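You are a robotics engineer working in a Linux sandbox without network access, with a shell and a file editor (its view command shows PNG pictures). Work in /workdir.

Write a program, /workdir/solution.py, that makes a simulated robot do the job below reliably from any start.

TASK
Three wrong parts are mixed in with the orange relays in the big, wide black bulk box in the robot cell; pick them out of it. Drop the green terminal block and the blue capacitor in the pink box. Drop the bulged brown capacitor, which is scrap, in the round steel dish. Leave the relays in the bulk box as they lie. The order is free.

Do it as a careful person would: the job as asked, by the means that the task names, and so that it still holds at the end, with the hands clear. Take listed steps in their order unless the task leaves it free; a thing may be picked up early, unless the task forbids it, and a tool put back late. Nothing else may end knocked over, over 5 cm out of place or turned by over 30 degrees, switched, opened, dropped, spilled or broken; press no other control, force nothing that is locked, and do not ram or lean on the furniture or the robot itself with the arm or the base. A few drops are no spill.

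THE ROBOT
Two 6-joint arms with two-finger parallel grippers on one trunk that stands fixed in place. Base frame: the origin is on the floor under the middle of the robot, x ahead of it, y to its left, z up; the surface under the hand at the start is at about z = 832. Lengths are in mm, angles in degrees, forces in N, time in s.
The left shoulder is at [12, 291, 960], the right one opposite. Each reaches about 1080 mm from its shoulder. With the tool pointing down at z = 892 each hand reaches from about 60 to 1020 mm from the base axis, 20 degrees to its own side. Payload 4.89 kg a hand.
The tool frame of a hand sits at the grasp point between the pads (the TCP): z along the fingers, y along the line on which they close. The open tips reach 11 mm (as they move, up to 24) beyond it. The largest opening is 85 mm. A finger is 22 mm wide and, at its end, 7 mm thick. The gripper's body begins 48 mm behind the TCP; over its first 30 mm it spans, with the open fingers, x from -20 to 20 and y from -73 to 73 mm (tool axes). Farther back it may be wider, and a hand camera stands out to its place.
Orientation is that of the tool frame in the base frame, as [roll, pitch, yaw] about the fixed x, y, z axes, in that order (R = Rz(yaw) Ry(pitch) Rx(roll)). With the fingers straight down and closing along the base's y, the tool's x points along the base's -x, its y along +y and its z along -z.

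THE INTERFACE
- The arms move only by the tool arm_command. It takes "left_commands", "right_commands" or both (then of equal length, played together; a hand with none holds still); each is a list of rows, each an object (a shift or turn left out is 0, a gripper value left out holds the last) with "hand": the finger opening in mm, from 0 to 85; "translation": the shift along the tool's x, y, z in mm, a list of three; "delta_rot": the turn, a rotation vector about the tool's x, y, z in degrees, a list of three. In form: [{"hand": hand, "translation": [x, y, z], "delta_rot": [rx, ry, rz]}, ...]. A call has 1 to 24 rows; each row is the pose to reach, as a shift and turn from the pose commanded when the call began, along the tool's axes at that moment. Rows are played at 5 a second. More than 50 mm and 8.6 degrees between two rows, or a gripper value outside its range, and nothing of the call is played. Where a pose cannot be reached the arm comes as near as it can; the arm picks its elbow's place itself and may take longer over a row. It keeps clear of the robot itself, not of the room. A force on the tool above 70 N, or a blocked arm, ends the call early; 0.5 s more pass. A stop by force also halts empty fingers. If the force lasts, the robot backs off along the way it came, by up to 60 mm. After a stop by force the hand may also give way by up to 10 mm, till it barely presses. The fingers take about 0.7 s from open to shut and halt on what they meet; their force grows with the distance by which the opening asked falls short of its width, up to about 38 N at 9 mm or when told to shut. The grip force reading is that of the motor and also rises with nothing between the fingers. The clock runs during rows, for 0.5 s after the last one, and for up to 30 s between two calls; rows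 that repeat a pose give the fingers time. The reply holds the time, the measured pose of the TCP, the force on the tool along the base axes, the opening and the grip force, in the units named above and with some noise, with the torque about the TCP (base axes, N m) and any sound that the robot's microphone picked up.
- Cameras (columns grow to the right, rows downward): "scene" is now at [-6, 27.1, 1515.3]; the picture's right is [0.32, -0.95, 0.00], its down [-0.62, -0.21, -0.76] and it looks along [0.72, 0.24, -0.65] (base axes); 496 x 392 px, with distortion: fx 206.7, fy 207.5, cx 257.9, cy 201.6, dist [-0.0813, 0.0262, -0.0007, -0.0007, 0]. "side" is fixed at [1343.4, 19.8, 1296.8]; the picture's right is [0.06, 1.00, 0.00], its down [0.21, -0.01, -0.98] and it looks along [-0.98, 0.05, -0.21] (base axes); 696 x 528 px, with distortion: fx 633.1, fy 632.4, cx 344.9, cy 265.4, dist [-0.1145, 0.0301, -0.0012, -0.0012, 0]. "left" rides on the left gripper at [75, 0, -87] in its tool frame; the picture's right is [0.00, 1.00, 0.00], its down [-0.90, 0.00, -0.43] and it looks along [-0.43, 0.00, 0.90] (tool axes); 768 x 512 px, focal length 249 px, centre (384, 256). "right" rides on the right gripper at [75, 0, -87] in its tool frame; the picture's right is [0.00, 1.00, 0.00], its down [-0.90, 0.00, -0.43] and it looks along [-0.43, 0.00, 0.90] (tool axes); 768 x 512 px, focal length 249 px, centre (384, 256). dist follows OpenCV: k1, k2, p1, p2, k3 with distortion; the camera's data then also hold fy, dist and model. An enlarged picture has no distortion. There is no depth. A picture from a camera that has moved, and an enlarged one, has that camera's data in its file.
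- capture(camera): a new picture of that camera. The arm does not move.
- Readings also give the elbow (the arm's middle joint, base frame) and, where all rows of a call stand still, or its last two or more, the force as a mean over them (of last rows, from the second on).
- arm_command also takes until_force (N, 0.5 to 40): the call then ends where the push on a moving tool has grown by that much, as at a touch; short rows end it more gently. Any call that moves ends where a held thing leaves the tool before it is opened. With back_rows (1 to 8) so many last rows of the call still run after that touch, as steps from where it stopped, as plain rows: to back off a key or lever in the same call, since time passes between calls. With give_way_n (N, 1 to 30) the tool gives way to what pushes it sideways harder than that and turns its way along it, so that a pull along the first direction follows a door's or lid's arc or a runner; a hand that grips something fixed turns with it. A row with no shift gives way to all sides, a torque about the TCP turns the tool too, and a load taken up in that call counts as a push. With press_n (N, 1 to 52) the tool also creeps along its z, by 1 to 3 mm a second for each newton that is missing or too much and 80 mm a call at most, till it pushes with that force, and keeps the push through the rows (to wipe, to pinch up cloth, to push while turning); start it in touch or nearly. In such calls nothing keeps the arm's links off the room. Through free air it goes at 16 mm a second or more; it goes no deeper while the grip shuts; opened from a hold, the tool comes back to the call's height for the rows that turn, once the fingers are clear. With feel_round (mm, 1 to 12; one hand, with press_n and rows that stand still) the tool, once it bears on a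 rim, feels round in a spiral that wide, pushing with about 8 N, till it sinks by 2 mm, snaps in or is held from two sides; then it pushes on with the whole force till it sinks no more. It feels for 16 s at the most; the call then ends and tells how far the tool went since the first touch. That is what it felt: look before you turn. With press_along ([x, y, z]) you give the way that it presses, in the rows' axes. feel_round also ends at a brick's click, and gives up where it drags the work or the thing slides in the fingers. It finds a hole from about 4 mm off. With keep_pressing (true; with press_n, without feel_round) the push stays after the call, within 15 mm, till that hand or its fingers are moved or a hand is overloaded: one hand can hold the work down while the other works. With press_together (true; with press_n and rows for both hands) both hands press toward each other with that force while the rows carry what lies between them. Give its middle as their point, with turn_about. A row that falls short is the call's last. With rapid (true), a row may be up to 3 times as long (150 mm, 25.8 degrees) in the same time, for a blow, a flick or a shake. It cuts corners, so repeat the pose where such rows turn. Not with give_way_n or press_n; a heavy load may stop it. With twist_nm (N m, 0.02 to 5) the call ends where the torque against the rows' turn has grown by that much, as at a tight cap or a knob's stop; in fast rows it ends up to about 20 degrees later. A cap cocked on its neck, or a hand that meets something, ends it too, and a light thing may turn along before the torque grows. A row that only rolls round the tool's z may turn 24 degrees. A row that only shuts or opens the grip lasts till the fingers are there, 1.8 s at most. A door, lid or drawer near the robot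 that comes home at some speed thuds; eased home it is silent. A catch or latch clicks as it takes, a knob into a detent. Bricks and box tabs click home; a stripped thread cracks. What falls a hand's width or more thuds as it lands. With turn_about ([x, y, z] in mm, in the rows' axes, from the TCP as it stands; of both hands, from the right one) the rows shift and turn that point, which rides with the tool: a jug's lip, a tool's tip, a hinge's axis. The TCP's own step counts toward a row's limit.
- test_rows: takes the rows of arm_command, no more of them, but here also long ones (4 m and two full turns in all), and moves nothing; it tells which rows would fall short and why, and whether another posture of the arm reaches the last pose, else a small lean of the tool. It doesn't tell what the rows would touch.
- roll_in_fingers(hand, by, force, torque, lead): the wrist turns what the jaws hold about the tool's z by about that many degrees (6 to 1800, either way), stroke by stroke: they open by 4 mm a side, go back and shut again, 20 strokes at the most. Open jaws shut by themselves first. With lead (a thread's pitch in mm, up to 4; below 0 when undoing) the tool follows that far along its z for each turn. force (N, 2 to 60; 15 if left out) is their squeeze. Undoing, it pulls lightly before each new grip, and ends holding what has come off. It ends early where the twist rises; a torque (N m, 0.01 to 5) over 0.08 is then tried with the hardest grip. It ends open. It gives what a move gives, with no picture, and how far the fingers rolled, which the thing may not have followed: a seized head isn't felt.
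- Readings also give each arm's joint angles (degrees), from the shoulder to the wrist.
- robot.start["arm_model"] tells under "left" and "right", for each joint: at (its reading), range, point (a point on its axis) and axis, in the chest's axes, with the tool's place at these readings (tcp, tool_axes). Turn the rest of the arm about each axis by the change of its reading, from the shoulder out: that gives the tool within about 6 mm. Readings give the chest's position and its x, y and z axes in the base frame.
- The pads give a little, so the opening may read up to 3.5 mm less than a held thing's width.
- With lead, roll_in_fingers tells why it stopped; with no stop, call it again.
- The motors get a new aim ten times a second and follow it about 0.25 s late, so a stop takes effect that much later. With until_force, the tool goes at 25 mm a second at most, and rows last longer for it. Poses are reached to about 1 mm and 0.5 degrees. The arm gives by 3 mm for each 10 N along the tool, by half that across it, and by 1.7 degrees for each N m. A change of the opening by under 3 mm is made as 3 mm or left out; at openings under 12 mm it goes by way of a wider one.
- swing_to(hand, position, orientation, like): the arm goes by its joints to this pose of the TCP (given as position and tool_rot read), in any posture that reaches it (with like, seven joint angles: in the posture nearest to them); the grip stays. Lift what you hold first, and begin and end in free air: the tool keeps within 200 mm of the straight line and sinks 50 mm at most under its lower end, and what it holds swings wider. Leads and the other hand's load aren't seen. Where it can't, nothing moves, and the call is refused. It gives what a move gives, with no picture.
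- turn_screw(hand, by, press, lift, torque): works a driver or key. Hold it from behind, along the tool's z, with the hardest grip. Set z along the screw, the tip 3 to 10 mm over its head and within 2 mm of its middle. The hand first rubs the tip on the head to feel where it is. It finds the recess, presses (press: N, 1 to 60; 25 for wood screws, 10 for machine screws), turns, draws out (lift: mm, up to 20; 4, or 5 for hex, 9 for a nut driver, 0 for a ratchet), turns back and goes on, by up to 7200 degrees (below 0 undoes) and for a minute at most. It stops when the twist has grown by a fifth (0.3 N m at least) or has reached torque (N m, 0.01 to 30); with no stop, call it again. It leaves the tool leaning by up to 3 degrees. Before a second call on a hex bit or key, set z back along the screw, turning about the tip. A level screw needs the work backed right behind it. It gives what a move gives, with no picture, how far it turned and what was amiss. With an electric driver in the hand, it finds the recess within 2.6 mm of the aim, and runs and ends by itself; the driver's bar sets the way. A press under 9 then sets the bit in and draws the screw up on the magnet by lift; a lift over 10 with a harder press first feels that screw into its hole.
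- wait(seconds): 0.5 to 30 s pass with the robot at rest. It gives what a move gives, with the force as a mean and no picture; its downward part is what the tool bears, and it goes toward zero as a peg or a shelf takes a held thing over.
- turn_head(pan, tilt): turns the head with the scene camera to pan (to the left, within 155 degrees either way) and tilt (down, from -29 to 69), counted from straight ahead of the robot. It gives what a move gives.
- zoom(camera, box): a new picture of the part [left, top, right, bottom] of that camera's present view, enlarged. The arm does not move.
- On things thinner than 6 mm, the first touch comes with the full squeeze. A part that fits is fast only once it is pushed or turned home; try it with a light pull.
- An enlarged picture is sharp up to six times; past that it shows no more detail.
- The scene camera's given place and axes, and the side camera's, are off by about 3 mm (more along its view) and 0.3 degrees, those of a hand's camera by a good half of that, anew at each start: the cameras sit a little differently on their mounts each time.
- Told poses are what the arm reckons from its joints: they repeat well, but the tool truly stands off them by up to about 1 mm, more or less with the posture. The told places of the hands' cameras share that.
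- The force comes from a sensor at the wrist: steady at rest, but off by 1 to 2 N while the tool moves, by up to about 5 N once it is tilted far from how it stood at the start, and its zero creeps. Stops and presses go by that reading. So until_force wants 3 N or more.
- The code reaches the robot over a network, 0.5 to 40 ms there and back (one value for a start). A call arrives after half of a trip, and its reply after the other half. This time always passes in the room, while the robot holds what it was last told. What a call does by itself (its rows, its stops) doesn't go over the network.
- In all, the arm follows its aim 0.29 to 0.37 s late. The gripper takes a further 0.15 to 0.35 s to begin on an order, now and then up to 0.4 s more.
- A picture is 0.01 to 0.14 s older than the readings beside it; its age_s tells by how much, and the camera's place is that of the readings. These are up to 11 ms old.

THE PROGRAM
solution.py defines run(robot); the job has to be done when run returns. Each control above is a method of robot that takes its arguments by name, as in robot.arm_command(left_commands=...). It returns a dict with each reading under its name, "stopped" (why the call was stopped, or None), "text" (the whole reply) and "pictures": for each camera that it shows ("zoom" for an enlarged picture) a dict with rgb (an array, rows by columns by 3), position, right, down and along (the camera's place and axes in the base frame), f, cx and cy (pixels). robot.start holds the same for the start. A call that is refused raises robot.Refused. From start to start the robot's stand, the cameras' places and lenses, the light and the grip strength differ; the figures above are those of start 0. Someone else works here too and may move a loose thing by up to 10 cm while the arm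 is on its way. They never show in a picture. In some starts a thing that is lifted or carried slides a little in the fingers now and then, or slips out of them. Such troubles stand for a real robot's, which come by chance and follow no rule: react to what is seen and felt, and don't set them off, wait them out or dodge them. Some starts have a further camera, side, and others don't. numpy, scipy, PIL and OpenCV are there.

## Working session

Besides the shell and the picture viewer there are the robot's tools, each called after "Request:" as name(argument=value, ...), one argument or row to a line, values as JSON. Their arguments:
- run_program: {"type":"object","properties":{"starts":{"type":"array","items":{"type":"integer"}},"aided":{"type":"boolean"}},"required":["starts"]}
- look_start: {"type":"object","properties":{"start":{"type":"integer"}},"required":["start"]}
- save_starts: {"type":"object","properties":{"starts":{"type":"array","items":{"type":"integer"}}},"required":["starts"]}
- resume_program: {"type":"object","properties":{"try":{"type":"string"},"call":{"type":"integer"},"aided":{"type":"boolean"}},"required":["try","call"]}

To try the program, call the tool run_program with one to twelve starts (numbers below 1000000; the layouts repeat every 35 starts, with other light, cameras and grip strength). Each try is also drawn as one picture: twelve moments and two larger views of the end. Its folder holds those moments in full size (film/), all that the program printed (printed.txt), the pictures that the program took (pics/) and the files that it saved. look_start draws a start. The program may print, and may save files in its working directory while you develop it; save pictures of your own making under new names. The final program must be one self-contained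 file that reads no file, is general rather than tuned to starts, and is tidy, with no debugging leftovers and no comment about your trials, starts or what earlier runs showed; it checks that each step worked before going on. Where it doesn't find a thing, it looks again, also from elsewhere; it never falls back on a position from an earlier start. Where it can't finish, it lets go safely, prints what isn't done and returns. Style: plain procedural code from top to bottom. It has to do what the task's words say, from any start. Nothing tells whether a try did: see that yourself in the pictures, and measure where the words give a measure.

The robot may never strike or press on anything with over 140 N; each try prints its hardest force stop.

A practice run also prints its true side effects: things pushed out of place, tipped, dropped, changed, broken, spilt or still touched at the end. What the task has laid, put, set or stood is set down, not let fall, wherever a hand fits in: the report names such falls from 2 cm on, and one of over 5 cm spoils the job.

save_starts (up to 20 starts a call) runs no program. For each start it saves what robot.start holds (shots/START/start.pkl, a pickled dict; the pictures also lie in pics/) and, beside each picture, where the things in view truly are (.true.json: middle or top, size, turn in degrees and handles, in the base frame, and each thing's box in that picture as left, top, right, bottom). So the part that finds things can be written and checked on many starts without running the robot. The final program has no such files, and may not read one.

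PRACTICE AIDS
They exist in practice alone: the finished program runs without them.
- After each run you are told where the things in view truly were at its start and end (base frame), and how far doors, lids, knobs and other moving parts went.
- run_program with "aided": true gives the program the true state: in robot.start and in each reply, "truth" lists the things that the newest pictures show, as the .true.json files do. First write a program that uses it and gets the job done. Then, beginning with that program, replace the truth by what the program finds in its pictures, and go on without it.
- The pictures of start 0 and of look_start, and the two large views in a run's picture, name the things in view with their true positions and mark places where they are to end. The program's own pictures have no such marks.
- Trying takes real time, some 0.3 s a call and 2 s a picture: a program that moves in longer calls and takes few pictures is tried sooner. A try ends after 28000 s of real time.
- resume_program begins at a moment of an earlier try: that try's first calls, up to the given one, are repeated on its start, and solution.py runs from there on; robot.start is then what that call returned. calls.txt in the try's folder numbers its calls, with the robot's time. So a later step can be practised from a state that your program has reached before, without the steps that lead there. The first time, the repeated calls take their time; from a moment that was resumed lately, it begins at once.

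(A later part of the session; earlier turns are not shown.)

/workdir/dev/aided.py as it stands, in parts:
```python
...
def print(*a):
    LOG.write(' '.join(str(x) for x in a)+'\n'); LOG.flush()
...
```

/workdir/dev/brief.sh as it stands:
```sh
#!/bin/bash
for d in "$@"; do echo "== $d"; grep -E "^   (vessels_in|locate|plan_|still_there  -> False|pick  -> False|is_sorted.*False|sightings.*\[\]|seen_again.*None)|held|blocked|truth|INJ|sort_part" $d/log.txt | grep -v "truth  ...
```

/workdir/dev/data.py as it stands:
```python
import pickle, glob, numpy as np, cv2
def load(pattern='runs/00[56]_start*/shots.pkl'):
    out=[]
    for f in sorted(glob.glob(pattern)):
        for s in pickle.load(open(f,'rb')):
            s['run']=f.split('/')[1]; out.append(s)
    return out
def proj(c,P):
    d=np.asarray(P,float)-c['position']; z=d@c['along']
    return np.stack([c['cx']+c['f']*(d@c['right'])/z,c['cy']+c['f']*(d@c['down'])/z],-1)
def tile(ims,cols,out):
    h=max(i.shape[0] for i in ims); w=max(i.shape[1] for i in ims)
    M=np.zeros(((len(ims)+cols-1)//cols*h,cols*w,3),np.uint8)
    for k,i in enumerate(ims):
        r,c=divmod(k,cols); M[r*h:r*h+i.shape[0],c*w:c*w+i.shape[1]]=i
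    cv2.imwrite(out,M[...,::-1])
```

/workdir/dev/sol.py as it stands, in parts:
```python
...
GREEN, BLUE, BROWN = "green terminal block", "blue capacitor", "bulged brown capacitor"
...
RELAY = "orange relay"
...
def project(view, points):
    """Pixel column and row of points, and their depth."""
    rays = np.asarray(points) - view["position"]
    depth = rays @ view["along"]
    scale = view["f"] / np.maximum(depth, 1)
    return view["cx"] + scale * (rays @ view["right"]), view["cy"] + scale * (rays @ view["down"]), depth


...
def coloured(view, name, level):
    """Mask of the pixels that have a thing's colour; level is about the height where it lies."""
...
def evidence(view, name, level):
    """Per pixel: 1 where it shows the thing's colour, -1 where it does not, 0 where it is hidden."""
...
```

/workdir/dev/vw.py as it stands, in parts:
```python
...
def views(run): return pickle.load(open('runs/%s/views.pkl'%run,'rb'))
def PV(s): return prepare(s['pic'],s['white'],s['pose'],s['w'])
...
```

Request:
run_program(
  starts=[56,57,58,59,60,61],
  aided=true,
)

```text
start 56: the program ran to its end; ended at 373 s after 194 calls; force stops 0; side effects: none; picture: runs/018_start56/film.png
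truly, at the start (base frame, mm): green terminal block middle [680.0, -120.0, 946.0], turned 90.0 degrees; pink antistatic box middle [758.0, 178.0, 988.0], turned 90.0 degrees; blue capacitor middle [634.0, -160.0, 949.0], turned 90.0 degrees; bulged brown capacitor middle [689.0, -185.0, 949.0], turned 90.0 degrees; steel dish middle [620.0, 50.0, 969.0], turned 90.0 degrees; orange relay middle [600.0, -255.0, 947.0], turned 171.0 degrees; orange relay middle [661.0, -259.0, 947.0], turned -113.0 degrees; orange relay middle [595.0, -93.0, 947.0], turned 4.0 degrees; black bulk box middle [700.0, -175.0, 978.0], turned 90.0 degrees; orange relay middle [698.0, -252.0, 947.0], turned -75.0 degrees; orange relay middle [723.0, -232.0, 947.0], turned 96.0 degrees; orange relay middle [751.0, -259.0, 947.0], turned -11.0 degrees; orange relay middle [754.0, -221.0, 947.0], turned -98.0 degrees; orange relay middle [743.0, -130.0, 947.0], turned -89.0 degrees; orange relay middle [739.0, -90.0, 947.0], turned -152.0 degrees; orange relay middle [785.0, -197.0, 947.0], turned -112.0 degrees
truly, at the end (base frame, mm): green terminal block middle [791.0, 177.0, 970.0], turned 180.0 degrees; pink antistatic box middle [758.0, 178.0, 988.0], turned 90.0 degrees; blue capacitor middle [770.0, 177.0, 974.0], turned 179.0 degrees; bulged brown capacitor middle [625.0, 53.0, 957.0], turned 90.0 degrees; steel dish middle [620.0, 50.0, 969.0], turned 90.0 degrees; orange relay middle [735.0, -91.0, 947.0], turned -152.0 degrees; orange relay middle [590.0, -94.0, 947.0], turned 5.0 degrees; orange relay middle [789.0, -102.0, 947.0], turned 149.0 degrees; narrow white tray middle [870.0, 100.0, 953.0], turned 90.0 degrees; orange relay middle [738.0, -130.0, 947.0], turned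 -89.0 degrees; black bulk box middle [694.0, -175.0, 978.0], turned 91.0 degrees; orange relay middle [785.0, -150.0, 947.0], turned 178.0 degrees; orange relay middle [781.0, -197.0, 947.0], turned -112.0 degrees; orange relay middle [750.0, -221.0, 947.0], turned -97.0 degrees; orange relay middle [719.0, -232.0, 947.0], turned 97.0 degrees; orange relay middle [801.0, -228.0, 947.0], turned 64.0 degrees
All three parts are sorted.

start 57: the program ran to its end; ended at 303 s after 151 calls; force stops 0; side effects: none; picture: runs/018_start57/film.png
truly, at the start (base frame, mm): green terminal block middle [680.0, -120.0, 946.0], turned 90.0 degrees; pink antistatic box middle [758.0, 178.0, 988.0], turned 90.0 degrees; blue capacitor middle [634.0, -160.0, 949.0], turned 90.0 degrees; bulged brown capacitor middle [689.0, -185.0, 949.0], turned 90.0 degrees; steel dish middle [620.0, 50.0, 969.0], turned 90.0 degrees; orange relay middle [600.0, -255.0, 947.0], turned 171.0 degrees; orange relay middle [661.0, -259.0, 947.0], turned -113.0 degrees; orange relay middle [698.0, -252.0, 947.0], turned -75.0 degrees; orange relay middle [595.0, -93.0, 947.0], turned 4.0 degrees; black bulk box middle [700.0, -175.0, 978.0], turned 90.0 degrees; orange relay middle [723.0, -232.0, 947.0], turned 96.0 degrees; orange relay middle [751.0, -259.0, 947.0], turned -11.0 degrees; orange relay middle [754.0, -221.0, 947.0], turned -98.0 degrees; orange relay middle [743.0, -130.0, 947.0], turned -89.0 degrees; orange relay middle [790.0, -259.0, 947.0], turned 150.0 degrees
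truly, at the end (base frame, mm): green terminal block middle [772.0, 178.0, 972.0], turned -178.0 degrees; pink antistatic box middle [758.0, 178.0, 988.0], turned 90.0 degrees; blue capacitor middle [676.0, -50.0, 945.0], turned 91.0 degrees; bulged brown capacitor middle [602.0, 45.0, 957.0], turned -150.0 degrees; steel dish middle [620.0, 50.0, 969.0], turned 90.0 degrees; orange relay middle [739.0, -90.0, 947.0], turned -152.0 degrees; orange relay middle [794.0, -103.0, 947.0], turned 148.0 degrees; orange relay middle [743.0, -130.0, 947.0], turned -89.0 degrees; orange relay middle [790.0, -151.0, 947.0], turned 177.0 degrees; black bulk box middle [700.0, -175.0, 978.0], turned 90.0 degrees; orange relay middle [593.0, -93.0, 947.0], turned 0.0 degrees; narrow white tray middle [870.0, 100.0, 953.0], turned 90.0 degrees; orange relay middle [785.0, -197.0, 947.0], turned -112.0 degrees; orange relay middle [754.0, -221.0, 947.0], turned -98.0 degrees; orange relay middle [723.0, -232.0, 947.0], turned 96.0 degrees; orange relay middle [805.0, -229.0, 947.0], turned 64.0 degrees
Not done: the blue capacitor is not seen in the pink box.

start 58: the program ran to its end; ended at 278 s after 149 calls; force stops 0; side effects: none; picture: runs/018_start58/film.png
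truly, at the start (base frame, mm): green terminal block middle [680.0, -120.0, 946.0], turned 90.0 degrees; pink antistatic box middle [758.0, 178.0, 988.0], turned 90.0 degrees; blue capacitor middle [634.0, -160.0, 949.0], turned 90.0 degrees; bulged brown capacitor middle [689.0, -185.0, 949.0], turned 90.0 degrees; steel dish middle [620.0, 50.0, 969.0], turned 90.0 degrees; orange relay middle [600.0, -255.0, 947.0], turned 171.0 degrees; orange relay middle [661.0, -259.0, 947.0], turned -113.0 degrees; orange relay middle [595.0, -93.0, 947.0], turned 4.0 degrees; orange relay middle [698.0, -252.0, 947.0], turned -75.0 degrees; black bulk box middle [700.0, -175.0, 978.0], turned 90.0 degrees; orange relay middle [723.0, -232.0, 947.0], turned 96.0 degrees; orange relay middle [751.0, -259.0, 947.0], turned -11.0 degrees; orange relay middle [754.0, -221.0, 947.0], turned -98.0 degrees; orange relay middle [743.0, -130.0, 947.0], turned -89.0 degrees; orange relay middle [790.0, -259.0, 947.0], turned 150.0 degrees; orange relay middle [785.0, -197.0, 947.0], turned -112.0 degrees
truly, at the end (base frame, mm): green terminal block middle [792.0, 180.0, 970.0], turned 0.0 degrees; pink antistatic box middle [758.0, 178.0, 988.0], turned 90.0 degrees; blue capacitor middle [771.0, 180.0, 974.0], turned -180.0 degrees; bulged brown capacitor middle [625.0, 51.0, 957.0], turned -90.0 degrees; steel dish middle [620.0, 50.0, 969.0], turned 90.0 degrees; orange relay middle [740.0, -89.0, 947.0], turned -152.0 degrees; orange relay middle [596.0, -92.0, 947.0], turned 4.0 degrees; narrow white tray middle [871.0, 100.0, 953.0], turned 89.0 degrees; orange relay middle [795.0, -102.0, 947.0], turned 148.0 degrees; orange relay middle [744.0, -130.0, 947.0], turned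 -89.0 degrees; black bulk box middle [701.0, -174.0, 978.0], turned 90.0 degrees; orange relay middle [791.0, -150.0, 947.0], turned 177.0 degrees; orange relay middle [786.0, -197.0, 947.0], turned -112.0 degrees; orange relay middle [755.0, -221.0, 947.0], turned -98.0 degrees; orange relay middle [724.0, -231.0, 947.0], turned 96.0 degrees; orange relay middle [806.0, -229.0, 947.0], turned 64.0 degrees
All three parts are sorted.

start 59: the program ran to its end; ended at 261 s after 141 calls; force stops 0; side effects: none; picture: runs/018_start59/film.png
truly, at the start (base frame, mm): green terminal block middle [680.0, -120.0, 946.0], turned 90.0 degrees; pink antistatic box middle [758.0, 178.0, 988.0], turned 90.0 degrees; blue capacitor middle [634.0, -160.0, 949.0], turned 90.0 degrees; bulged brown capacitor middle [689.0, -185.0, 949.0], turned 90.0 degrees; steel dish middle [620.0, 50.0, 969.0], turned 90.0 degrees; orange relay middle [595.0, -93.0, 947.0], turned 4.0 degrees
truly, at the end (base frame, mm): green terminal block middle [791.0, 174.0, 970.0], turned -180.0 degrees; pink antistatic box middle [758.0, 178.0, 988.0], turned 90.0 degrees; blue capacitor middle [771.0, 176.0, 975.0], turned -1.0 degrees; bulged brown capacitor middle [624.0, 48.0, 957.0], turned 167.0 degrees; steel dish middle [620.0, 50.0, 969.0], turned 90.0 degrees; orange relay middle [739.0, -90.0, 947.0], turned -152.0 degrees; orange relay middle [595.0, -93.0, 947.0], turned 4.0 degrees; orange relay middle [794.0, -103.0, 947.0], turned 148.0 degrees; narrow white tray middle [870.0, 100.0, 953.0], turned 90.0 degrees; orange relay middle [743.0, -130.0, 947.0], turned -89.0 degrees; black bulk box middle [700.0, -175.0, 978.0], turned 90.0 degrees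; orange relay middle [790.0, -151.0, 947.0], turned 177.0 degrees; orange relay middle [785.0, -197.0, 947.0], turned -112.0 degrees; orange relay middle [754.0, -221.0, 947.0], turned -98.0 degrees; orange relay middle [724.0, -232.0, 947.0], turned 96.0 degrees; orange relay middle [805.0, -229.0, 947.0], turned 64.0 degrees
All three parts are sorted.

start 60: the program ran to its end; ended at 319 s after 186 calls; force stops 0; side effects: none; picture: runs/018_start60/film.png
truly, at the start (base frame, mm): green terminal block middle [680.0, -120.0, 946.0], turned 90.0 degrees; pink antistatic box middle [758.0, 178.0, 988.0], turned 90.0 degrees; blue capacitor middle [634.0, -160.0, 949.0], turned 90.0 degrees; bulged brown capacitor middle [689.0, -185.0, 949.0], turned 90.0 degrees; steel dish middle [620.0, 50.0, 969.0], turned 90.0 degrees; orange relay middle [595.0, -93.0, 947.0], turned 4.0 degrees; orange relay middle [600.0, -255.0, 947.0], turned 171.0 degrees
truly, at the end (base frame, mm): green terminal block middle [776.0, 176.0, 972.0], turned 1.0 degrees; pink antistatic box middle [758.0, 178.0, 988.0], turned 90.0 degrees; blue capacitor middle [737.0, 176.0, 978.0], turned 88.0 degrees; bulged brown capacitor middle [664.0, -80.0, 954.0], turned 91.0 degrees; steel dish middle [620.0, 50.0, 969.0], turned 90.0 degrees; white frame tray middle [870.0, 335.0, 954.0], turned 90.0 degrees; narrow white tray middle [870.0, 100.0, 953.0], turned 90.0 degrees; orange relay middle [739.0, -90.0, 947.0], turned -152.0 degrees; orange relay middle [794.0, -103.0, 947.0], turned 148.0 degrees; white stacking tray middle [875.0, 627.0, 986.0], turned 90.0 degrees; orange relay middle [743.0, -130.0, 947.0], turned -89.0 degrees; white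 stacking tray middle [875.0, 626.0, 972.0], turned 90.0 degrees
Not done: the bulged brown capacitor is not seen in the steel dish.

start 61: the program ran to its end; ended at 219 s after 123 calls; force stops 0; side effects: none; picture: runs/018_start61/film.png
truly, at the start (base frame, mm): green terminal block middle [680.0, -120.0, 946.0], turned 90.0 degrees; pink antistatic box middle [758.0, 178.0, 988.0], turned 90.0 degrees; blue capacitor middle [634.0, -160.0, 949.0], turned 90.0 degrees; bulged brown capacitor middle [689.0, -185.0, 949.0], turned 90.0 degrees; steel dish middle [620.0, 50.0, 969.0], turned 90.0 degrees; orange relay middle [600.0, -255.0, 947.0], turned 171.0 degrees; orange relay middle [661.0, -259.0, 947.0], turned -113.0 degrees; orange relay middle [698.0, -252.0, 947.0], turned -75.0 degrees; orange relay middle [595.0, -93.0, 947.0], turned 4.0 degrees; black bulk box middle [700.0, -175.0, 978.0], turned 90.0 degrees; orange relay middle [723.0, -232.0, 947.0], turned 96.0 degrees; orange relay middle [751.0, -259.0, 947.0], turned -11.0 degrees; orange relay middle [754.0, -221.0, 947.0], turned -98.0 degrees; orange relay middle [743.0, -130.0, 947.0], turned -89.0 degrees; orange relay middle [790.0, -259.0, 947.0], turned 150.0 degrees; orange relay middle [785.0, -197.0, 947.0], turned -112.0 degrees
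truly, at the end (base frame, mm): green terminal block middle [767.0, 179.0, 973.0], turned 90.0 degrees; pink antistatic box middle [758.0, 178.0, 988.0], turned 90.0 degrees; blue capacitor middle [738.0, 178.0, 978.0], turned 89.0 degrees; bulged brown capacitor middle [618.0, 46.0, 957.0], turned 90.0 degrees; steel dish middle [620.0, 50.0, 969.0], turned 90.0 degrees; orange relay middle [739.0, -90.0, 947.0], turned -152.0 degrees; orange relay middle [595.0, -93.0, 947.0], turned 4.0 degrees; narrow white tray middle [870.0, 100.0, 953.0], turned 90.0 degrees; orange relay middle [794.0, -103.0, 947.0], turned 148.0 degrees; orange relay middle [743.0, -130.0, 947.0], turned -89.0 degrees; black bulk box middle [700.0, -175.0, 978.0], turned 90.0 degrees; orange relay middle [790.0, -151.0, 947.0], turned 177.0 degrees; orange relay middle [785.0, -197.0, 947.0], turned -112.0 degrees; orange relay middle [754.0, -221.0, 947.0], turned -98.0 degrees; orange relay middle [723.0, -232.0, 947.0], turned 96.0 degrees; orange relay middle [805.0, -229.0, 947.0], turned 64.0 degrees
All three parts are sorted.
```

```bash
cd /workdir && W=210 dev/brief.sh runs/018_start57 | tail -32; W=210 dev/brief.sh runs/018_start60 | tail -36; cat dev/vw.py
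```

```text
 locate ['green'] -> [<green [ 679.7 -121.1 950.2] yaw -90 fit 0.93 seen 1.00 err [-0.3 -1.1 4.2]>, .] (26.2s)
 plan_grasp -> [[ 679.7 -121.1 966.9 -90. 0. 0. ], 32.0, 19] (0.3s)
 INJ drop at [ 722.4 17.4 1077. -49.3 0. 0. ]
 is_sorted ['green'] -> False (5.5s)
 locate ['green'] -> [<green [687.5 -40.1 946.4] yaw -41 fit 0.85 seen 1.00 err [-1.5 -1.1 4.4]>, .] (31.7s)
 plan_grasp -> None (3.1s)
 plan_slide -> [[683.6 -28.5 977.1 -30. -21. -28. ], [ 6.1 34.5 0. ]] (4.3s)
 locate ['green'] -> [<green [694. -9.7 945.4] yaw -41 fit 0.86 seen 1.00 err [-2. -1.7 3.4]>, .] (19.8s)
 plan_grasp -> [[694. -9.7 961.2 -65. 0. 0. ], 40.0, 19] (0.5s)
 sort_part ['green'] -> True (210.5s)
 locate ['blue '] -> [<blue [ 635.9 -162.2 952.7] yaw 1 fit 0.91 seen 1.00 err [ 1.9 -2.2 3.7]>, .] (13.9s)
 plan_grasp -> [[ 635.9 -162.2 966.9 1. 0. 0. ], 32.0, 18] (0.3s)
 INJ drop at [ 689.5 10. 1076.5 0.5 -0. 0. ]
 is_sorted ['blue '] -> False (5.5s)
 locate ['blue '] -> [<blue [675.4 -48.6 946.1] yaw 6 fit 0.62 seen 1.00 err [-0.6 1.4 1.1]>, .] (24.7s)
 plan_grasp -> None (5.9s)
 plan_slide -> None (5.2s)
 sort_part ['blue '] -> False (88.7s)
 locate ['bulge'] -> [<bulge [ 690.1 -186.5 952.7] yaw -1 fit 0.93 seen 1.00 err [ 1.1 -1.5 3.7]>, .] (27.3s)
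 plan_grasp -> [[ 691.8 -186.5 968.6 -1. 12. -0.2], 32.0, 18] (0.2s)
 INJ drop at [ 650.3 -99.8 1076.7 -0.8 7.4 -0. ]
 is_sorted ['bulge'] -> False (4.7s)
 locate ['bulge'] -> [<bulge [625. -90.8 952.7] yaw 48 fit 0.90 seen 1.00 err [ 0. -1.8 3.7]>, .] (18.7s)
 plan_grasp -> None (2.3s)
 plan_slide -> [[622.1 -88.2 985.4 -90. 0. 0. ], [ 20.5 -33. 0. ]] (1.4s)
 locate ['bulge'] -> [<bulge [ 635.8 -108.8 952.7] yaw 51 fit 0.90 seen 1.00 err [2.8 0.2 3.7]>, .] (18.9s)
 plan_grasp -> [[ 638.1 -113.2 965.2 -63. 0. 0. ], 46.0, 28] (0.4s)
 sort_part ['bulge'] -> True (193.8s)
 locate ['blue '] -> [<blue [676.6 -48.5 946.8] yaw 6 fit 0.66 seen 1.00 err [0.6 1.5 1.8]>, .] (21.5s)
 plan_grasp -> None (6.2s)
 plan_slide -> None (5.3s)
 sort_part ['blue '] -> False (33.0s)
== runs/018_start60
 vessels_in -> {<black [ 695.1 -176. 976.7] yaw 0 fit 0.83 seen 1.00 err [-4.9 -1. -1.3]>, <steel [617.5 49.5 967.2] yaw 0 fit 0.90 seen 0.00 err [-2.5 -0.5 -1.8]>, <pink [753.2 177.6 984. ] yaw -91 fit 0.98 se
 locate ['green'] -> [<green [ 681.7 -121.8 944.7] yaw -90 fit 0.92 seen 1.00 err [ 1.7 -1.8 -1.3]>, .] (25.7s)
 plan_grasp -> [[ 681.7 -121.8 961.4 -90. 0. 0. ], 32.0, 19] (0.2s)
 INJ drop at [ 706.9 -34.8 1071.7 -63.7 0.1 -0. ]
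 is_sorted ['green'] -> False (5.7s)
 locate ['green'] -> [<green [650. -26.4 941.6] yaw 63 fit 0.83 seen 1.00 err [-0. -2.4 -0.4]>, .] (30.6s)
 plan_grasp -> [[650. -26.4 957.3 87. 0. 0. ], 40.0, 19] (0.6s)
 sort_part ['green'] -> True (146.7s)
 locate ['blue '] -> [<blue [ 637.7 -159.7 947.2] yaw -1 fit 0.88 seen 1.00 err [ 3.7 0.3 -1.8]>, .] (18.1s)
 plan_grasp -> [[ 637.7 -159.7 961.4 -1. 0. 0. ], 32.0, 18] (0.2s)
 INJ drop at [ 703.3 55.9 1071.8 -0.2 -0.2 0.3]
 is_sorted ['blue '] -> False (5.2s)
 locate ['blue '] -> [<blue [692.3 52.4 946.5] yaw -1 fit 0.79 seen 1.00 err [ 2.3 -1.6 -6.5]>, .] (16.5s)
 plan_grasp -> [[692.3 52.4 960.7 -1. 0. 0. ], 32.0, 18] (0.2s)
 sort_part ['blue '] -> True (107.6s)
 locate ['bulge'] -> [<bulge [ 692.6 -186. 947.2] yaw -1 fit 0.93 seen 1.00 err [ 3.6 -1. -0.8]>, .] (20.0s)
 plan_grasp -> [[ 694.3 -186. 963.1 -1. 12. -0.2], 32.0, 18] (0.2s)
 INJ drop at [ 652.4 -102.3 1071.1 -0.3 7.9 -0.3]
 is_sorted ['bulge'] -> False (4.7s)
 sightings ['bulge'] -> [] (0.6s)
 sightings ['bulge'] -> [] (0.1s)
 sightings ['bulge'] -> [] (0.2s)
 sightings ['bulge'] -> [] (2.1s)
 sightings ['bulge'] -> [] (0.2s)
 locate ['bulge'] -> None (111.5s)
 sort_part ['bulge'] -> False (166.4s)
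 sightings ['bulge'] -> [] (0.5s)
 sightings ['bulge'] -> [] (0.2s)
 sightings ['bulge'] -> [] (0.5s)
 sightings ['bulge'] -> [] (0.6s)
 sightings ['bulge'] -> [] (0.2s)
 locate ['bulge'] -> None (114.1s)
 sort_part ['bulge'] -> False (114.1s)
import sys,pickle; sys.path.insert(0,'dev')
from t1 import *
def views(run): return pickle.load(open('runs/%s/views.pkl'%run,'rb'))
def PV(s): return prepare(s['pic'],s['white'],s['pose'],s['w'])
if __name__=='__main__':
    ims=[]
    for a in sys.argv[2:]:
        run,idx=a.split(':'); S=views(run)
        for i in idx.split(','):
            im=S[int(i)]['pic']['rgb'].copy(); cv2.putText(im,run+' '+i+' '+S[int(i)]['tag'],(5,505),0,.6,(255,255,0),2); ims.append(im)
    tile(ims,int(sys.argv[1]),'/tmp/v/a.png')
```

```bash
cd /workdir && grep -E "look |glimpses|sightings" runs/018_start60/log.txt | tail -48 | head -26 | sed -e "s/('[a-z]*', [0-9, ]*) //g" -e 's/  */ /g' | cut -c1-260; grep -E "look " runs/018_start57/log.txt | sed -n 20,30p
```

```text
 look 44 look_at<likely_spots
 glimpses ['bulge'] -> [] (0.1s)
 look 45 look_at<likely_spots
 glimpses ['bulge'] -> [] (1.1s)
 look 46 look_at<likely_spots
 glimpses ['bulge'] -> [] (0.0s)
 look 47 look_at<likely_spots
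 glimpses ['bulge'] -> [<bulge [665.2 -80.3 947.2] yaw -4 fit 0.69 seen 1.00 err [ 1.2 -0.3 -6.8]>] (1.1s)
 look 48 look_at<locate
 look 49 look_at<locate
 sightings ['bulge'] -> [] (0.2s)
 look 50 look_at<likely_spots
 glimpses ['bulge'] -> [] (0.0s)
 look 51 look_at<likely_spots
 glimpses ['bulge'] -> [<bulge [666.5 -79.3 947.2] yaw 5 fit 0.71 seen 0.99 err [ 2.5 0.7 -6.8]>] (0.7s)
 look 52 look_at<locate
 look 53 look_at<locate
 sightings ['bulge'] -> [] (0.5s)
 look 54 look_at<likely_spots
 glimpses ['bulge'] -> [] (0.5s)
 look 55 look_at<likely_spots
 glimpses ['bulge'] -> [<bulge [666.2 -80.6 947.2] yaw -1 fit 0.67 seen 1.00 err [ 2.2 -0.6 -6.8]>] (1.0s)
 look 56 look_at<locate
 look 57 look_at<locate
 sightings ['bulge'] -> [] (0.2s)
 look 58 look_at<likely_spots
    look 19 look_at<likely_spots
    look 20 look_at<locate
    look 21 look_at<locate
    look 22 feel_down<pick
    look 23 look_at<is_sorted
    look 24 look_at<likely_spots
    look 25 look_at<locate
    look 26 look_at<locate
    look 27 look_at<locate
    look 28 look_at<locate
    look 29 look_at<likely_spots
```

```bash
cd /workdir && python3 dev/vw.py 2 018_start60:48,49 018_start57:27,28
```

```text
(no output)
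```

View /tmp/v/a.png

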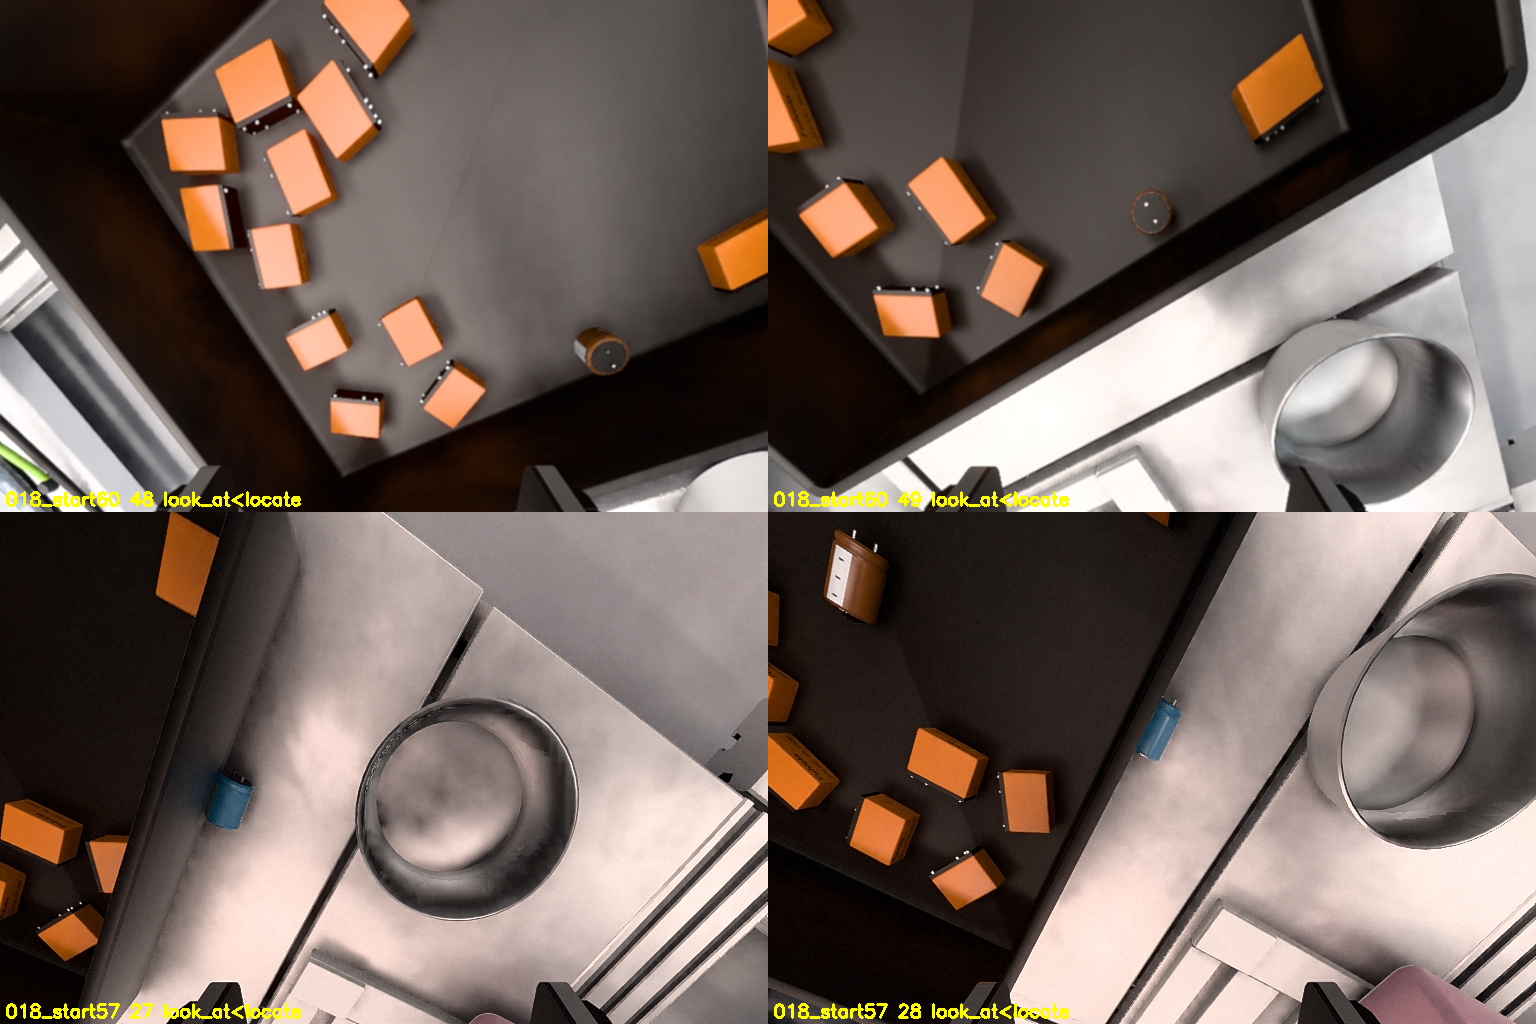

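```bash
cd /workdir && cat dev/t18.py dev/t11.py; head -20 dev/t1.py
```

```text
# stereo errors over all stored locate pairs
import sys; sys.path.insert(0,'dev')
from vw import *
from multiprocessing import Pool
def one(run):
    out=[]; S=views(run.split('/')[-1]); seen=set()
    for j,s in enumerate(S):
        if s['tag']=='look_at<locate' and S[j-1]['tag']=='look_at<locate' and (j+1==len(S) or S[j+1]['tag']!='look_at<locate'):
            for name in JOB:
                t=[t for t in s['truth'] if t['name']==name][0]; c=np.array(t['centre'],float)
                if np.linalg.norm(s['pic']['position'][:2]-c[:2])>25 or tuple(c) in seen: continue
                seen.add(tuple(c)); r=sightings(name,PV(s),PV(S[j-1]),949)
                out.append((name[:5],r[0]['centre']-c if r else np.full(3,99),r[0]['fit'] if r else 0,r[0]['shape'] if r else 0,run[5:],j,c))
    return out
with Pool(2) as p: R=sum(p.map(one,sorted(glob.glob('runs/01[1-9]*')+glob.glob('runs/0[2-9]*')),1),[])
for n in JOB:
    r=[x for x in R if x[0]==n[:5]]; E=np.array([x[1] for x in r]); print(n,len(r),'z',np.percentile(E[:,2],[0,25,50,75,100]),'xy max',abs(E[:,:2]).max(0),'fit',np.percentile([x[2]*100 for x in r],[0,25,50]))
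    for x in sorted(r,key=lambda x:x[2])[:2]: print('    ',*x)
# decoys: every match for every blob in stored views, true vs other
import sys; sys.path.insert(0,'dev')
from vw import *
from multiprocessing import Pool
def one(run):
    out=[]; S=views(run.split('/')[-1])
    for j,s in enumerate(S):
        if s['tag']=='look_at<locate' and S[j-1]['tag']=='look_at<locate' and (j+1==len(S) or S[j+1]['tag']!='look_at<locate'):
            top,side=PV(s),PV(S[j-1])
            for name in JOB:
                t=[t for t in s['truth'] if t['name']==name][0]
                for point in blobs(top,name,949):
                    if np.linalg.norm(point[:2]-t['centre'][:2])<14: continue
                    th=in_stereo(name,top,side,point,14)
                    if np.linalg.norm(th['centre'][:2]-t['centre'][:2])>14: out.append((round(th['fit'],2),round(th['seen'],2),run[5:],j,name[:5],th['centre']))
        if s['tag']=='look_at<likely_spots':
            v=PV(s)
            for name in JOB:
                t=[t for t in s['truth'] if t['name']==name][0]
                for th in glimpses(v,name,949):
                    if np.linalg.norm(th['centre'][:2]-t['centre'][:2])>20: out.append((round(th['fit'],2),-1,run[5:],j,name[:5],th['centre']))
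    return out
with Pool(2) as p: R=sum(p.map(one,sys.argv[1:],1),[])
print('stereo'); [print(r) for r in sorted([r for r in R if r[1]>=0],key=lambda r:-r[0])[:10]]
print('glimpse'); [print(r) for r in sorted([r for r in R if r[1]<0],key=lambda r:-r[0])[:10]]
import sys,time; sys.path.insert(0,'dev')
from data import *
import sol
from sol import *
np.set_printoptions(precision=1,suppress=True,linewidth=200)
NM={GREEN:GREEN,BLUE:BLUE,BROWN:BROWN,BULK:BULK,PINK:'pink antistatic box',DISH:DISH}
def topose(p,R):
    cell={'now':{'left_position':p,'left_tool_rot':Rotation.from_matrix(R).as_euler('xyz',degrees=True),'left_joint angles':[0]*7}}
    q=present_pose(cell); assert np.abs(tool_axes(q)-R).max()<1e-6; return q
def V(s,white): return prepare(s['pic'],white,topose(*s['pose']),s['w'])
def tr(s,n): return [t for t in s['truth'] if t['name']==NM[n]][0]
def show(n,th,s): return '%s d=%s yaw %.0f %s fit %.2f seen %.2f'%(n[:5],th['centre']-tr(s,n)['centre'],th['yaw'],th['shape'][0][:3],th['fit'],th['seen'])
if __name__=='__main__':
  L=load('runs/007_start*/shots.pkl')
  for run in sorted(set(s['run'] for s in L)):
    S={}
    for s in L:
        if s['run']==run: S.setdefault(s['tag'],s)
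    w=white_point(S['over']['pic']['rgb'])
    a,b=V(S['over'],w),V(S['over2'],w)
```

```bash
cd /workdir && cp dev/sol.py dev/sol_v17.py && (time python3 dev/t18.py) 2>&1 | cut -c1-200 | head -12; python3 dev/t11.py runs/017_* runs/018_* 2>&1 | cut -c1-160 | awk 'NR<=5 || (NR>=12 && NR<=16)'
```

```text
green terminal block 50 z [-8.2 -0.1  1.5  2.9  7.7] xy max [3.3 3.6] fit [79.2 90.1 91. ]
     green [1.7 0.7 2.6] 0.7915309446254072 ('block', 19, 13, 23) 014_start39 11 [847.  57. 955.]
     green [-0.1  0.1  4.1] 0.8133439237490071 ('block', 23, 19, 13) 014_start37 11 [720.  62. 950.]
blue capacitor 55 z [-7.  -3.4 -1.6 -0.3  2.7] xy max [3.7 2.9] fit [62.  87.  90.4]
     blue  [-0.6  1.4  1. ] 0.620291095890411 ('roller', 28, 18, 18) 018_start57 28 [676. -50. 945.]
     blue  [ 1.9 -1.6 -6.2] 0.7829623287671232 ('roller', 28, 18, 18) 018_start60 22 [690.  54. 953.]
bulged brown capacitor 44 z [-7.3 -3.1 -2.1  0.2 99. ] xy max [99. 99.] fit [ 0.  88.  90.2]
     bulge [99 99 99] 0 0 018_start60 35 [664. -80. 954.]
     bulge [-4.7 -3.  -6. ] 0.7559808612440191 ('roller', 28, 18, 18) 018_start56 55 [455. -12. 841.]

real	0m57.407s
user	1m45.174s
stereo
(np.float64(0.89), np.float64(0.04), '018_start59', 9, 'bulge', array([ 769.1, -180.4,  979.2]))
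(np.float64(0.69), np.float64(1.0), '018_start61', 4, 'bulge', array([592.1, -93.1, 944.8]))
(np.float64(0.48), np.float64(0.05), '018_start60', 11, 'bulge', array([ 835.1, -198.4,  851. ]))
(np.float64(0.47), np.float64(1.0), '018_start57', 31, 'bulge', array([ 833.5, -194.8,  894.6]))
glimpse
(np.float64(0.89), -1, '018_start60', 46, 'blue ', array([1085.7,  208.5,  949. ]))
(np.float64(0.87), -1, '018_start60', 66, 'blue ', array([1086.4,  209.6,  949. ]))
(np.float64(0.78), -1, '017_start49', 2, 'bulge', array([ 795.8, -360.7,  949. ]))
(np.float64(0.78), -1, '018_start60', 66, 'blue ', array([1081. ,  211.3,  949. ]))
```

```bash
cd /workdir && cat > dev/t21.py <<'E'
import sys; sys.path.insert(0,'dev')
from vw import *
ims=[]
for a in sys.argv[1:]:
    run,idx=a.split(':'); S=views(run)
    for i in idx.split(','):
        v=PV(S[int(i)]); e=evidence(v,BROWN,949); im=v['rgb'].copy(); ims.append(im)
        ims.append(np.uint8(np.dstack([(e+1)*127]*3)))
tile(ims,2,'/tmp/v/a.png')
E
python3 dev/t21.py 018_start61:3,4
```

```text
(no output)
```

View /tmp/v/a.png

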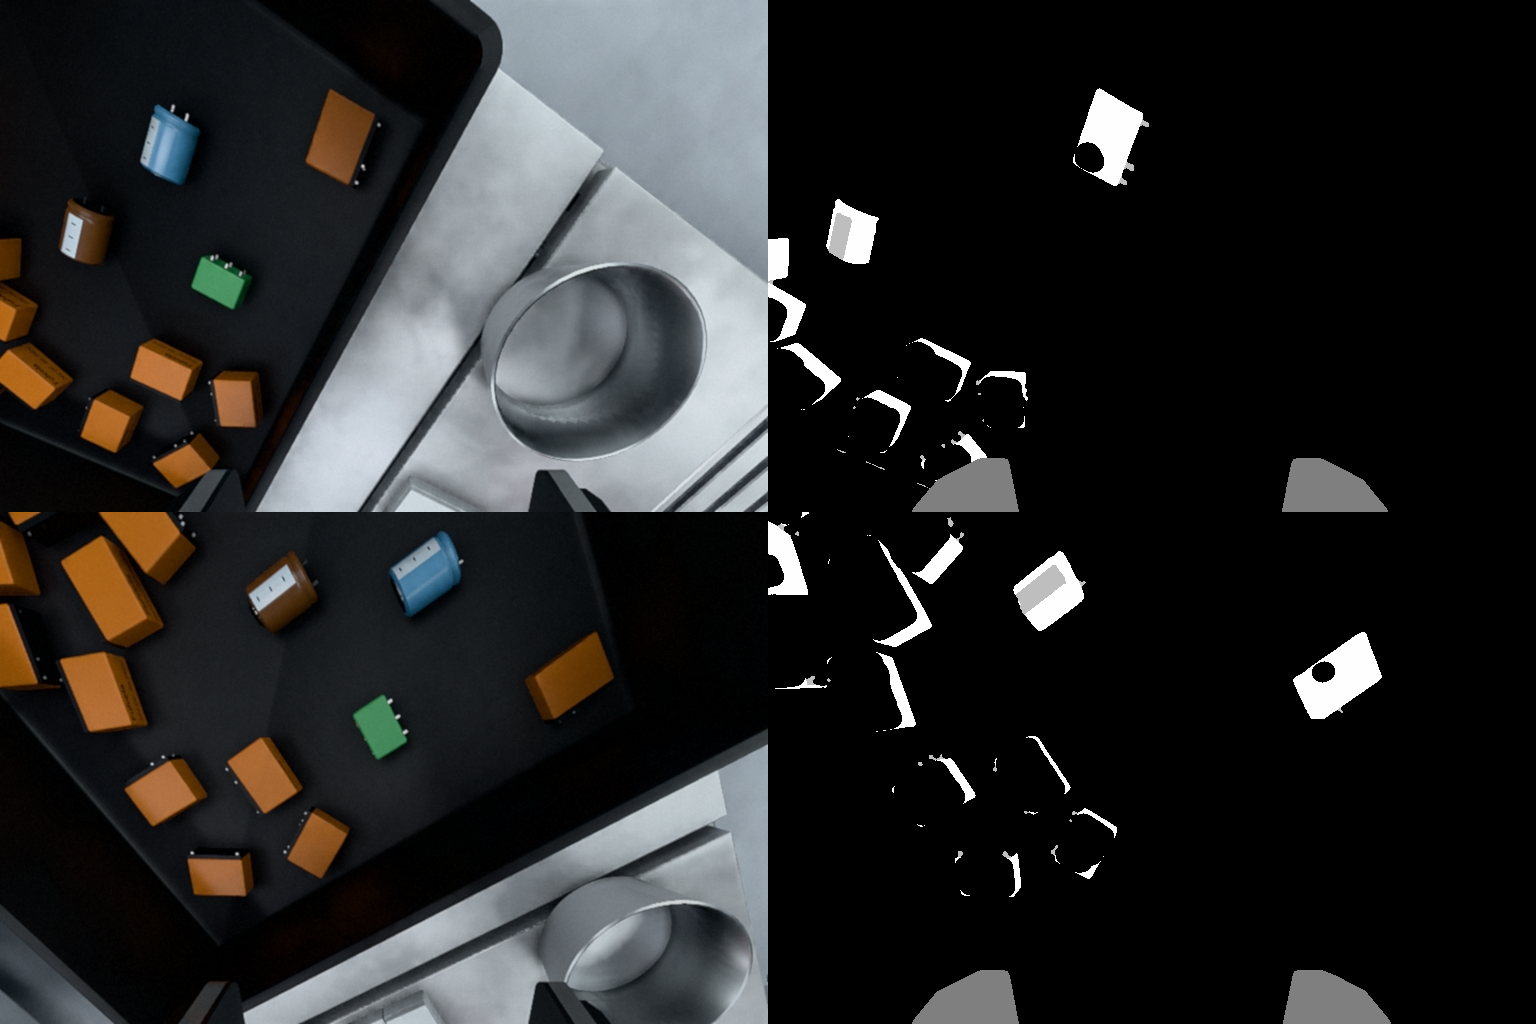

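```bash
cd /workdir && ls runs/*/views.pkl | wc -l && cat > dev/t22.py <<'E'
# colour statistics: true brown vs relays
import sys; sys.path.insert(0,'dev')
from vw import *
from multiprocessing import Pool
REL=np.array([(595,-93),(600,-255),(661,-259),(698,-252),(723,-232),(751,-259),(754,-221),(743,-130),(739,-90),(785,-197),(790,-259),(790,-151),(794,-103),(805,-229)])-[700,-175]
def stat(v,c,r,m):
    g=np.array([[x,y,0] for x in np.linspace(-r,r,15) for y in np.linspace(-r,r,15)])+c
    u,w,_=project(v,g); ok=(u>0)&(u<767)&(w>0)&(w<511)
    if ok.mean()<1: return None
    p=(w.astype(int),u.astype(int)); k=m[p]
    if k.mean()<0.3: return None
    return [np.median(v[n][p][k]) for n in ('hue','sat','val')]
def one(run):
    out=[]; S=views(run.split('/')[1])
    for j,s in enumerate(S):
        if not s['tag'].startswith('look_at'): continue
        T={t['name']:t for t in s['truth']}
        if BULK not in T or BROWN not in T: continue
        v=PV(s); m=coloured(v,RELAY,949)
        if not m.any(): continue
        p80=np.percentile(v['val'][m],80); p50=np.percentile(v['val'][m],50); h50=np.median(v['hue'][m]); s50=np.median(v['sat'][m])
        b=np.array(T[BULK]['centre'][:2]); t=np.array(T[BROWN]['centre'],float)
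        x=stat(v,t+[0,0,4],7,m)
        if x: out.append((run[5:],j,s['tag'][8:],-1,*x,p80,p50,h50,s50,t[2]))
        for i,r in enumerate(REL):
            x=stat(v,np.append(b+r,954.),5,m)
            if x: out.append((run[5:],j,s['tag'][8:],i,*x,p80,p50,h50,s50,0))
    return out
if __name__=='__main__':
    with Pool(2) as p: R=sum(p.map(one,[os.path.dirname(f) for f in sorted(glob.glob('runs/*/views.pkl'))],1),[])
    pickle.dump(R,open('/tmp/col.pkl','wb')); print(len(R))
E
sed -i '1a import os' dev/t22.py; time python3 dev/t22.py
cat > dev/t23.py <<'E'
import pickle,numpy as np
np.set_printoptions(precision=2,suppress=True,linewidth=200)
R=pickle.load(open('/tmp/col.pkl','rb'))
A=np.array([r[3:] for r in R],float); tag=np.array([r[2] for r in R])
q=[0,1,5,25,50,75,95,99,100]
for nm,k in (('brown',(A[:,0]==-1)&(A[:,8]<952)&(tag!='is_sorted')),('relay0',(A[:,0]==0)),('relays',A[:,0]>0)):
    a=A[k&(tag!='is_sorted')]; print(nm,len(a))
    for f,x in (('hue',a[:,1]),('dhue',a[:,1]-a[:,6]),('sat',a[:,2]),('val',a[:,3]),('chroma',a[:,2]*a[:,3]),('val/p80',a[:,3]/a[:,4]),('val/p50',a[:,3]/a[:,5])): print('   ',f.ljust(8),np.percentile(x,q))
E
python3 dev/t23.py
```

```text
42
6428
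brown 452
    hue      [21.23 22.32 22.9  23.67 24.69 25.65 27.18 27.71 28.52]
    dhue     [-4.51 -3.57 -2.72 -0.54  0.36  1.2   2.96  4.16  4.9 ]
    sat      [0.4  0.42 0.5  0.55 0.6  0.64 0.71 0.77 0.78]
    val      [0.31 0.35 0.38 0.44 0.48 0.54 0.66 0.74 0.79]
    chroma   [0.19 0.2  0.24 0.27 0.29 0.32 0.36 0.4  0.43]
    val/p80  [0.37 0.4  0.43 0.47 0.49 0.55 0.67 0.78 0.98]
    val/p50  [0.41 0.47 0.51 0.55 0.59 0.64 0.75 1.01 1.36]
relay0 521
    hue      [20.33 21.64 23.13 25.84 27.65 29.33 30.55 30.95 31.52]
    dhue     [-5.75 -4.58 -1.34  1.44  2.63  4.34  7.86  9.43 10.73]
    sat      [0.43 0.54 0.64 0.76 0.83 0.9  0.96 0.97 0.98]
    val      [0.41 0.48 0.54 0.64 0.7  0.79 0.9  0.95 1.  ]
    chroma   [0.33 0.38 0.44 0.51 0.56 0.63 0.77 0.84 0.88]
    val/p80  [0.5  0.57 0.6  0.67 0.73 0.79 0.92 0.97 1.  ]
    val/p50  [0.56 0.64 0.69 0.79 0.86 0.93 1.05 1.49 1.9 ]
relays 5318
    hue      [18.02 19.64 20.7  22.22 23.57 25.62 28.77 29.96 32.28]
    dhue     [-7.35 -5.42 -3.55 -1.68 -0.5   0.56  3.1   5.04  8.69]
    sat      [0.28 0.32 0.39 0.53 0.62 0.71 0.87 0.92 0.97]
    val      [0.55 0.68 0.76 0.89 0.95 0.99 1.06 1.09 1.12]
    chroma   [0.27 0.32 0.39 0.51 0.58 0.64 0.75 0.81 0.89]
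    val/p80  [0.7  0.75 0.82 0.96 1.   1.   1.04 1.08 1.13]
    val/p50  [0.8  0.87 0.95 1.04 1.11 1.18 1.37 1.71 2.34]
real	0m21.566s
user	0m37.047s
sys	0m2.815s
```

```bash
cd /workdir && sed -i "s/s50=np.median(v\['sat'\]\[m\])/s50=np.percentile((v['sat']*v['val'])[m],75)/" dev/t22.py && python3 dev/t22.py && cat > dev/t23.py <<'E'
import pickle,numpy as np
np.set_printoptions(precision=2,suppress=True,linewidth=200)
R=pickle.load(open('/tmp/col.pkl','rb'))
A=np.array([r[3:] for r in R],float); tag=np.array([r[2] for r in R]); key=np.array([r[0]+':%d'%r[1] for r in R])
q=[0,1,5,25,50,75,95,99,100]
ch=A[:,2]*A[:,3]
kb=(A[:,0]==-1)&(A[:,8]<952)&(tag!='is_sorted'); kr=(A[:,0]>=0)&(tag!='is_sorted')
for nm,k in (('brown',kb),('relay0',kr&(A[:,0]==0)),('relays',kr&(A[:,0]>0))):
    print(nm,k.sum(),'ch/c75',np.percentile((ch/A[:,7])[k],q))
    print(nm,k.sum(),'val*ch',np.percentile((ch*A[:,3])[k],q))
    print(nm,k.sum(),'rel val*ch',np.percentile(np.sqrt(ch*A[:,3]/A[:,7]/A[:,4])[k],q))
rat=[]
for i in np.flatnonzero(kb):
    o=kr&(key==key[i])
    if o.any(): rat.append((ch[i]/ch[o].min(),A[i,3]/A[o,3].min(),np.sqrt(ch[i]*A[i,3]/(ch[o]*A[o,3]).min())))
rat=np.array(rat)
for j in range(3): print('brown / least relay',np.percentile(rat[:,j],q))
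# present rule
rule=(A[:,3]>np.maximum(.5,.72*A[:,4]))|(ch>.42)
print('brown rejected',[(key[i],tag[i]) for i in np.flatnonzero(kb&rule)])
print('relay passed',[(key[i],tag[i],int(A[i,0]),round(ch[i],2)) for i in np.flatnonzero(kr&~rule)])
E
python3 dev/t23.py
```

```text
6428
brown 452 ch/c75 [0.32 0.35 0.39 0.44 0.48 0.55 0.7  0.87 0.97]
brown 452 val*ch [0.07 0.08 0.09 0.12 0.14 0.17 0.24 0.29 0.34]
brown 452 rel val*ch [0.38 0.4  0.42 0.46 0.49 0.54 0.68 0.84 0.89]
relay0 521 ch/c75 [0.55 0.66 0.73 0.85 0.94 1.03 1.41 1.73 1.97]
relay0 521 val*ch [0.16 0.2  0.25 0.33 0.39 0.48 0.66 0.78 0.84]
relay0 521 rel val*ch [0.59 0.62 0.68 0.77 0.83 0.9  1.12 1.27 1.32]
relays 5318 ch/c75 [0.52 0.63 0.71 0.85 0.96 1.04 1.15 1.34 1.71]
relays 5318 val*ch [0.25 0.3  0.36 0.46 0.53 0.61 0.71 0.8  0.97]
relays 5318 rel val*ch [0.72 0.79 0.84 0.91 0.96 1.   1.06 1.14 1.31]
brown / least relay [0.35 0.45 0.49 0.54 0.61 0.7  1.05 1.38 1.43]
brown / least relay [0.49 0.54 0.58 0.66 0.7  0.75 0.83 0.89 1.  ]
brown / least relay [0.42 0.48 0.52 0.58 0.62 0.68 0.83 0.99 1.06]
brown rejected [(np.str_('014_start37:13'), np.str_('likely_spots')), (np.str_('014_start37:94'), np.str_('locate')), (np.str_('016_start43:9'), np.str_('locate')), (np.str_('016_start43:16'), np.str_('locate')), (np.str_('017_start47:3'), np.str_('locate')), (np.str_('017_start47:9'), np.str_('locate')), (np.str_('017_start50:16'), np.str_('locate')), (np.str_('017_start55:9'), np.str_('locate')), (np.str_('017_start55:16'), np.str_('locate')), (np.str_('018_start57:20'), np.str_('locate')), (np.str_('018_start57:35'), np.str_('locate')), (np.str_('018_start57:39'), np.str_('locate'))]
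relay passed [(np.str_('014_start39:3'), np.str_('locate'), 0, np.float64(0.4)), (np.str_('015_start41:3'), np.str_('locate'), 0, np.float64(0.41)), (np.str_('015_start41:11'), np.str_('locate'), 0, np.float64(0.41)), (np.str_('017_start44:3'), np.str_('locate'), 0, np.float64(0.42)), (np.str_('017_start54:3'), np.str_('locate'), 0, np.float64(0.38)), (np.str_('018_start59:3'), np.str_('locate'), 0, np.float64(0.41)), (np.str_('018_start61:2'), np.str_('likely_spots'), 0, np.float64(0.42)), (np.str_('018_start61:3'), np.str_('locate'), 0, np.float64(0.36)), (np.str_('018_start61:4'), np.str_('locate'), 0, np.float64(0.4)), (np.str_('018_start61:25'), np.str_('locate'), 0, np.float64(0.42)), (np.str_('018_start61:31'), np.str_('locate'), 0, np.float64(0.42))]
```

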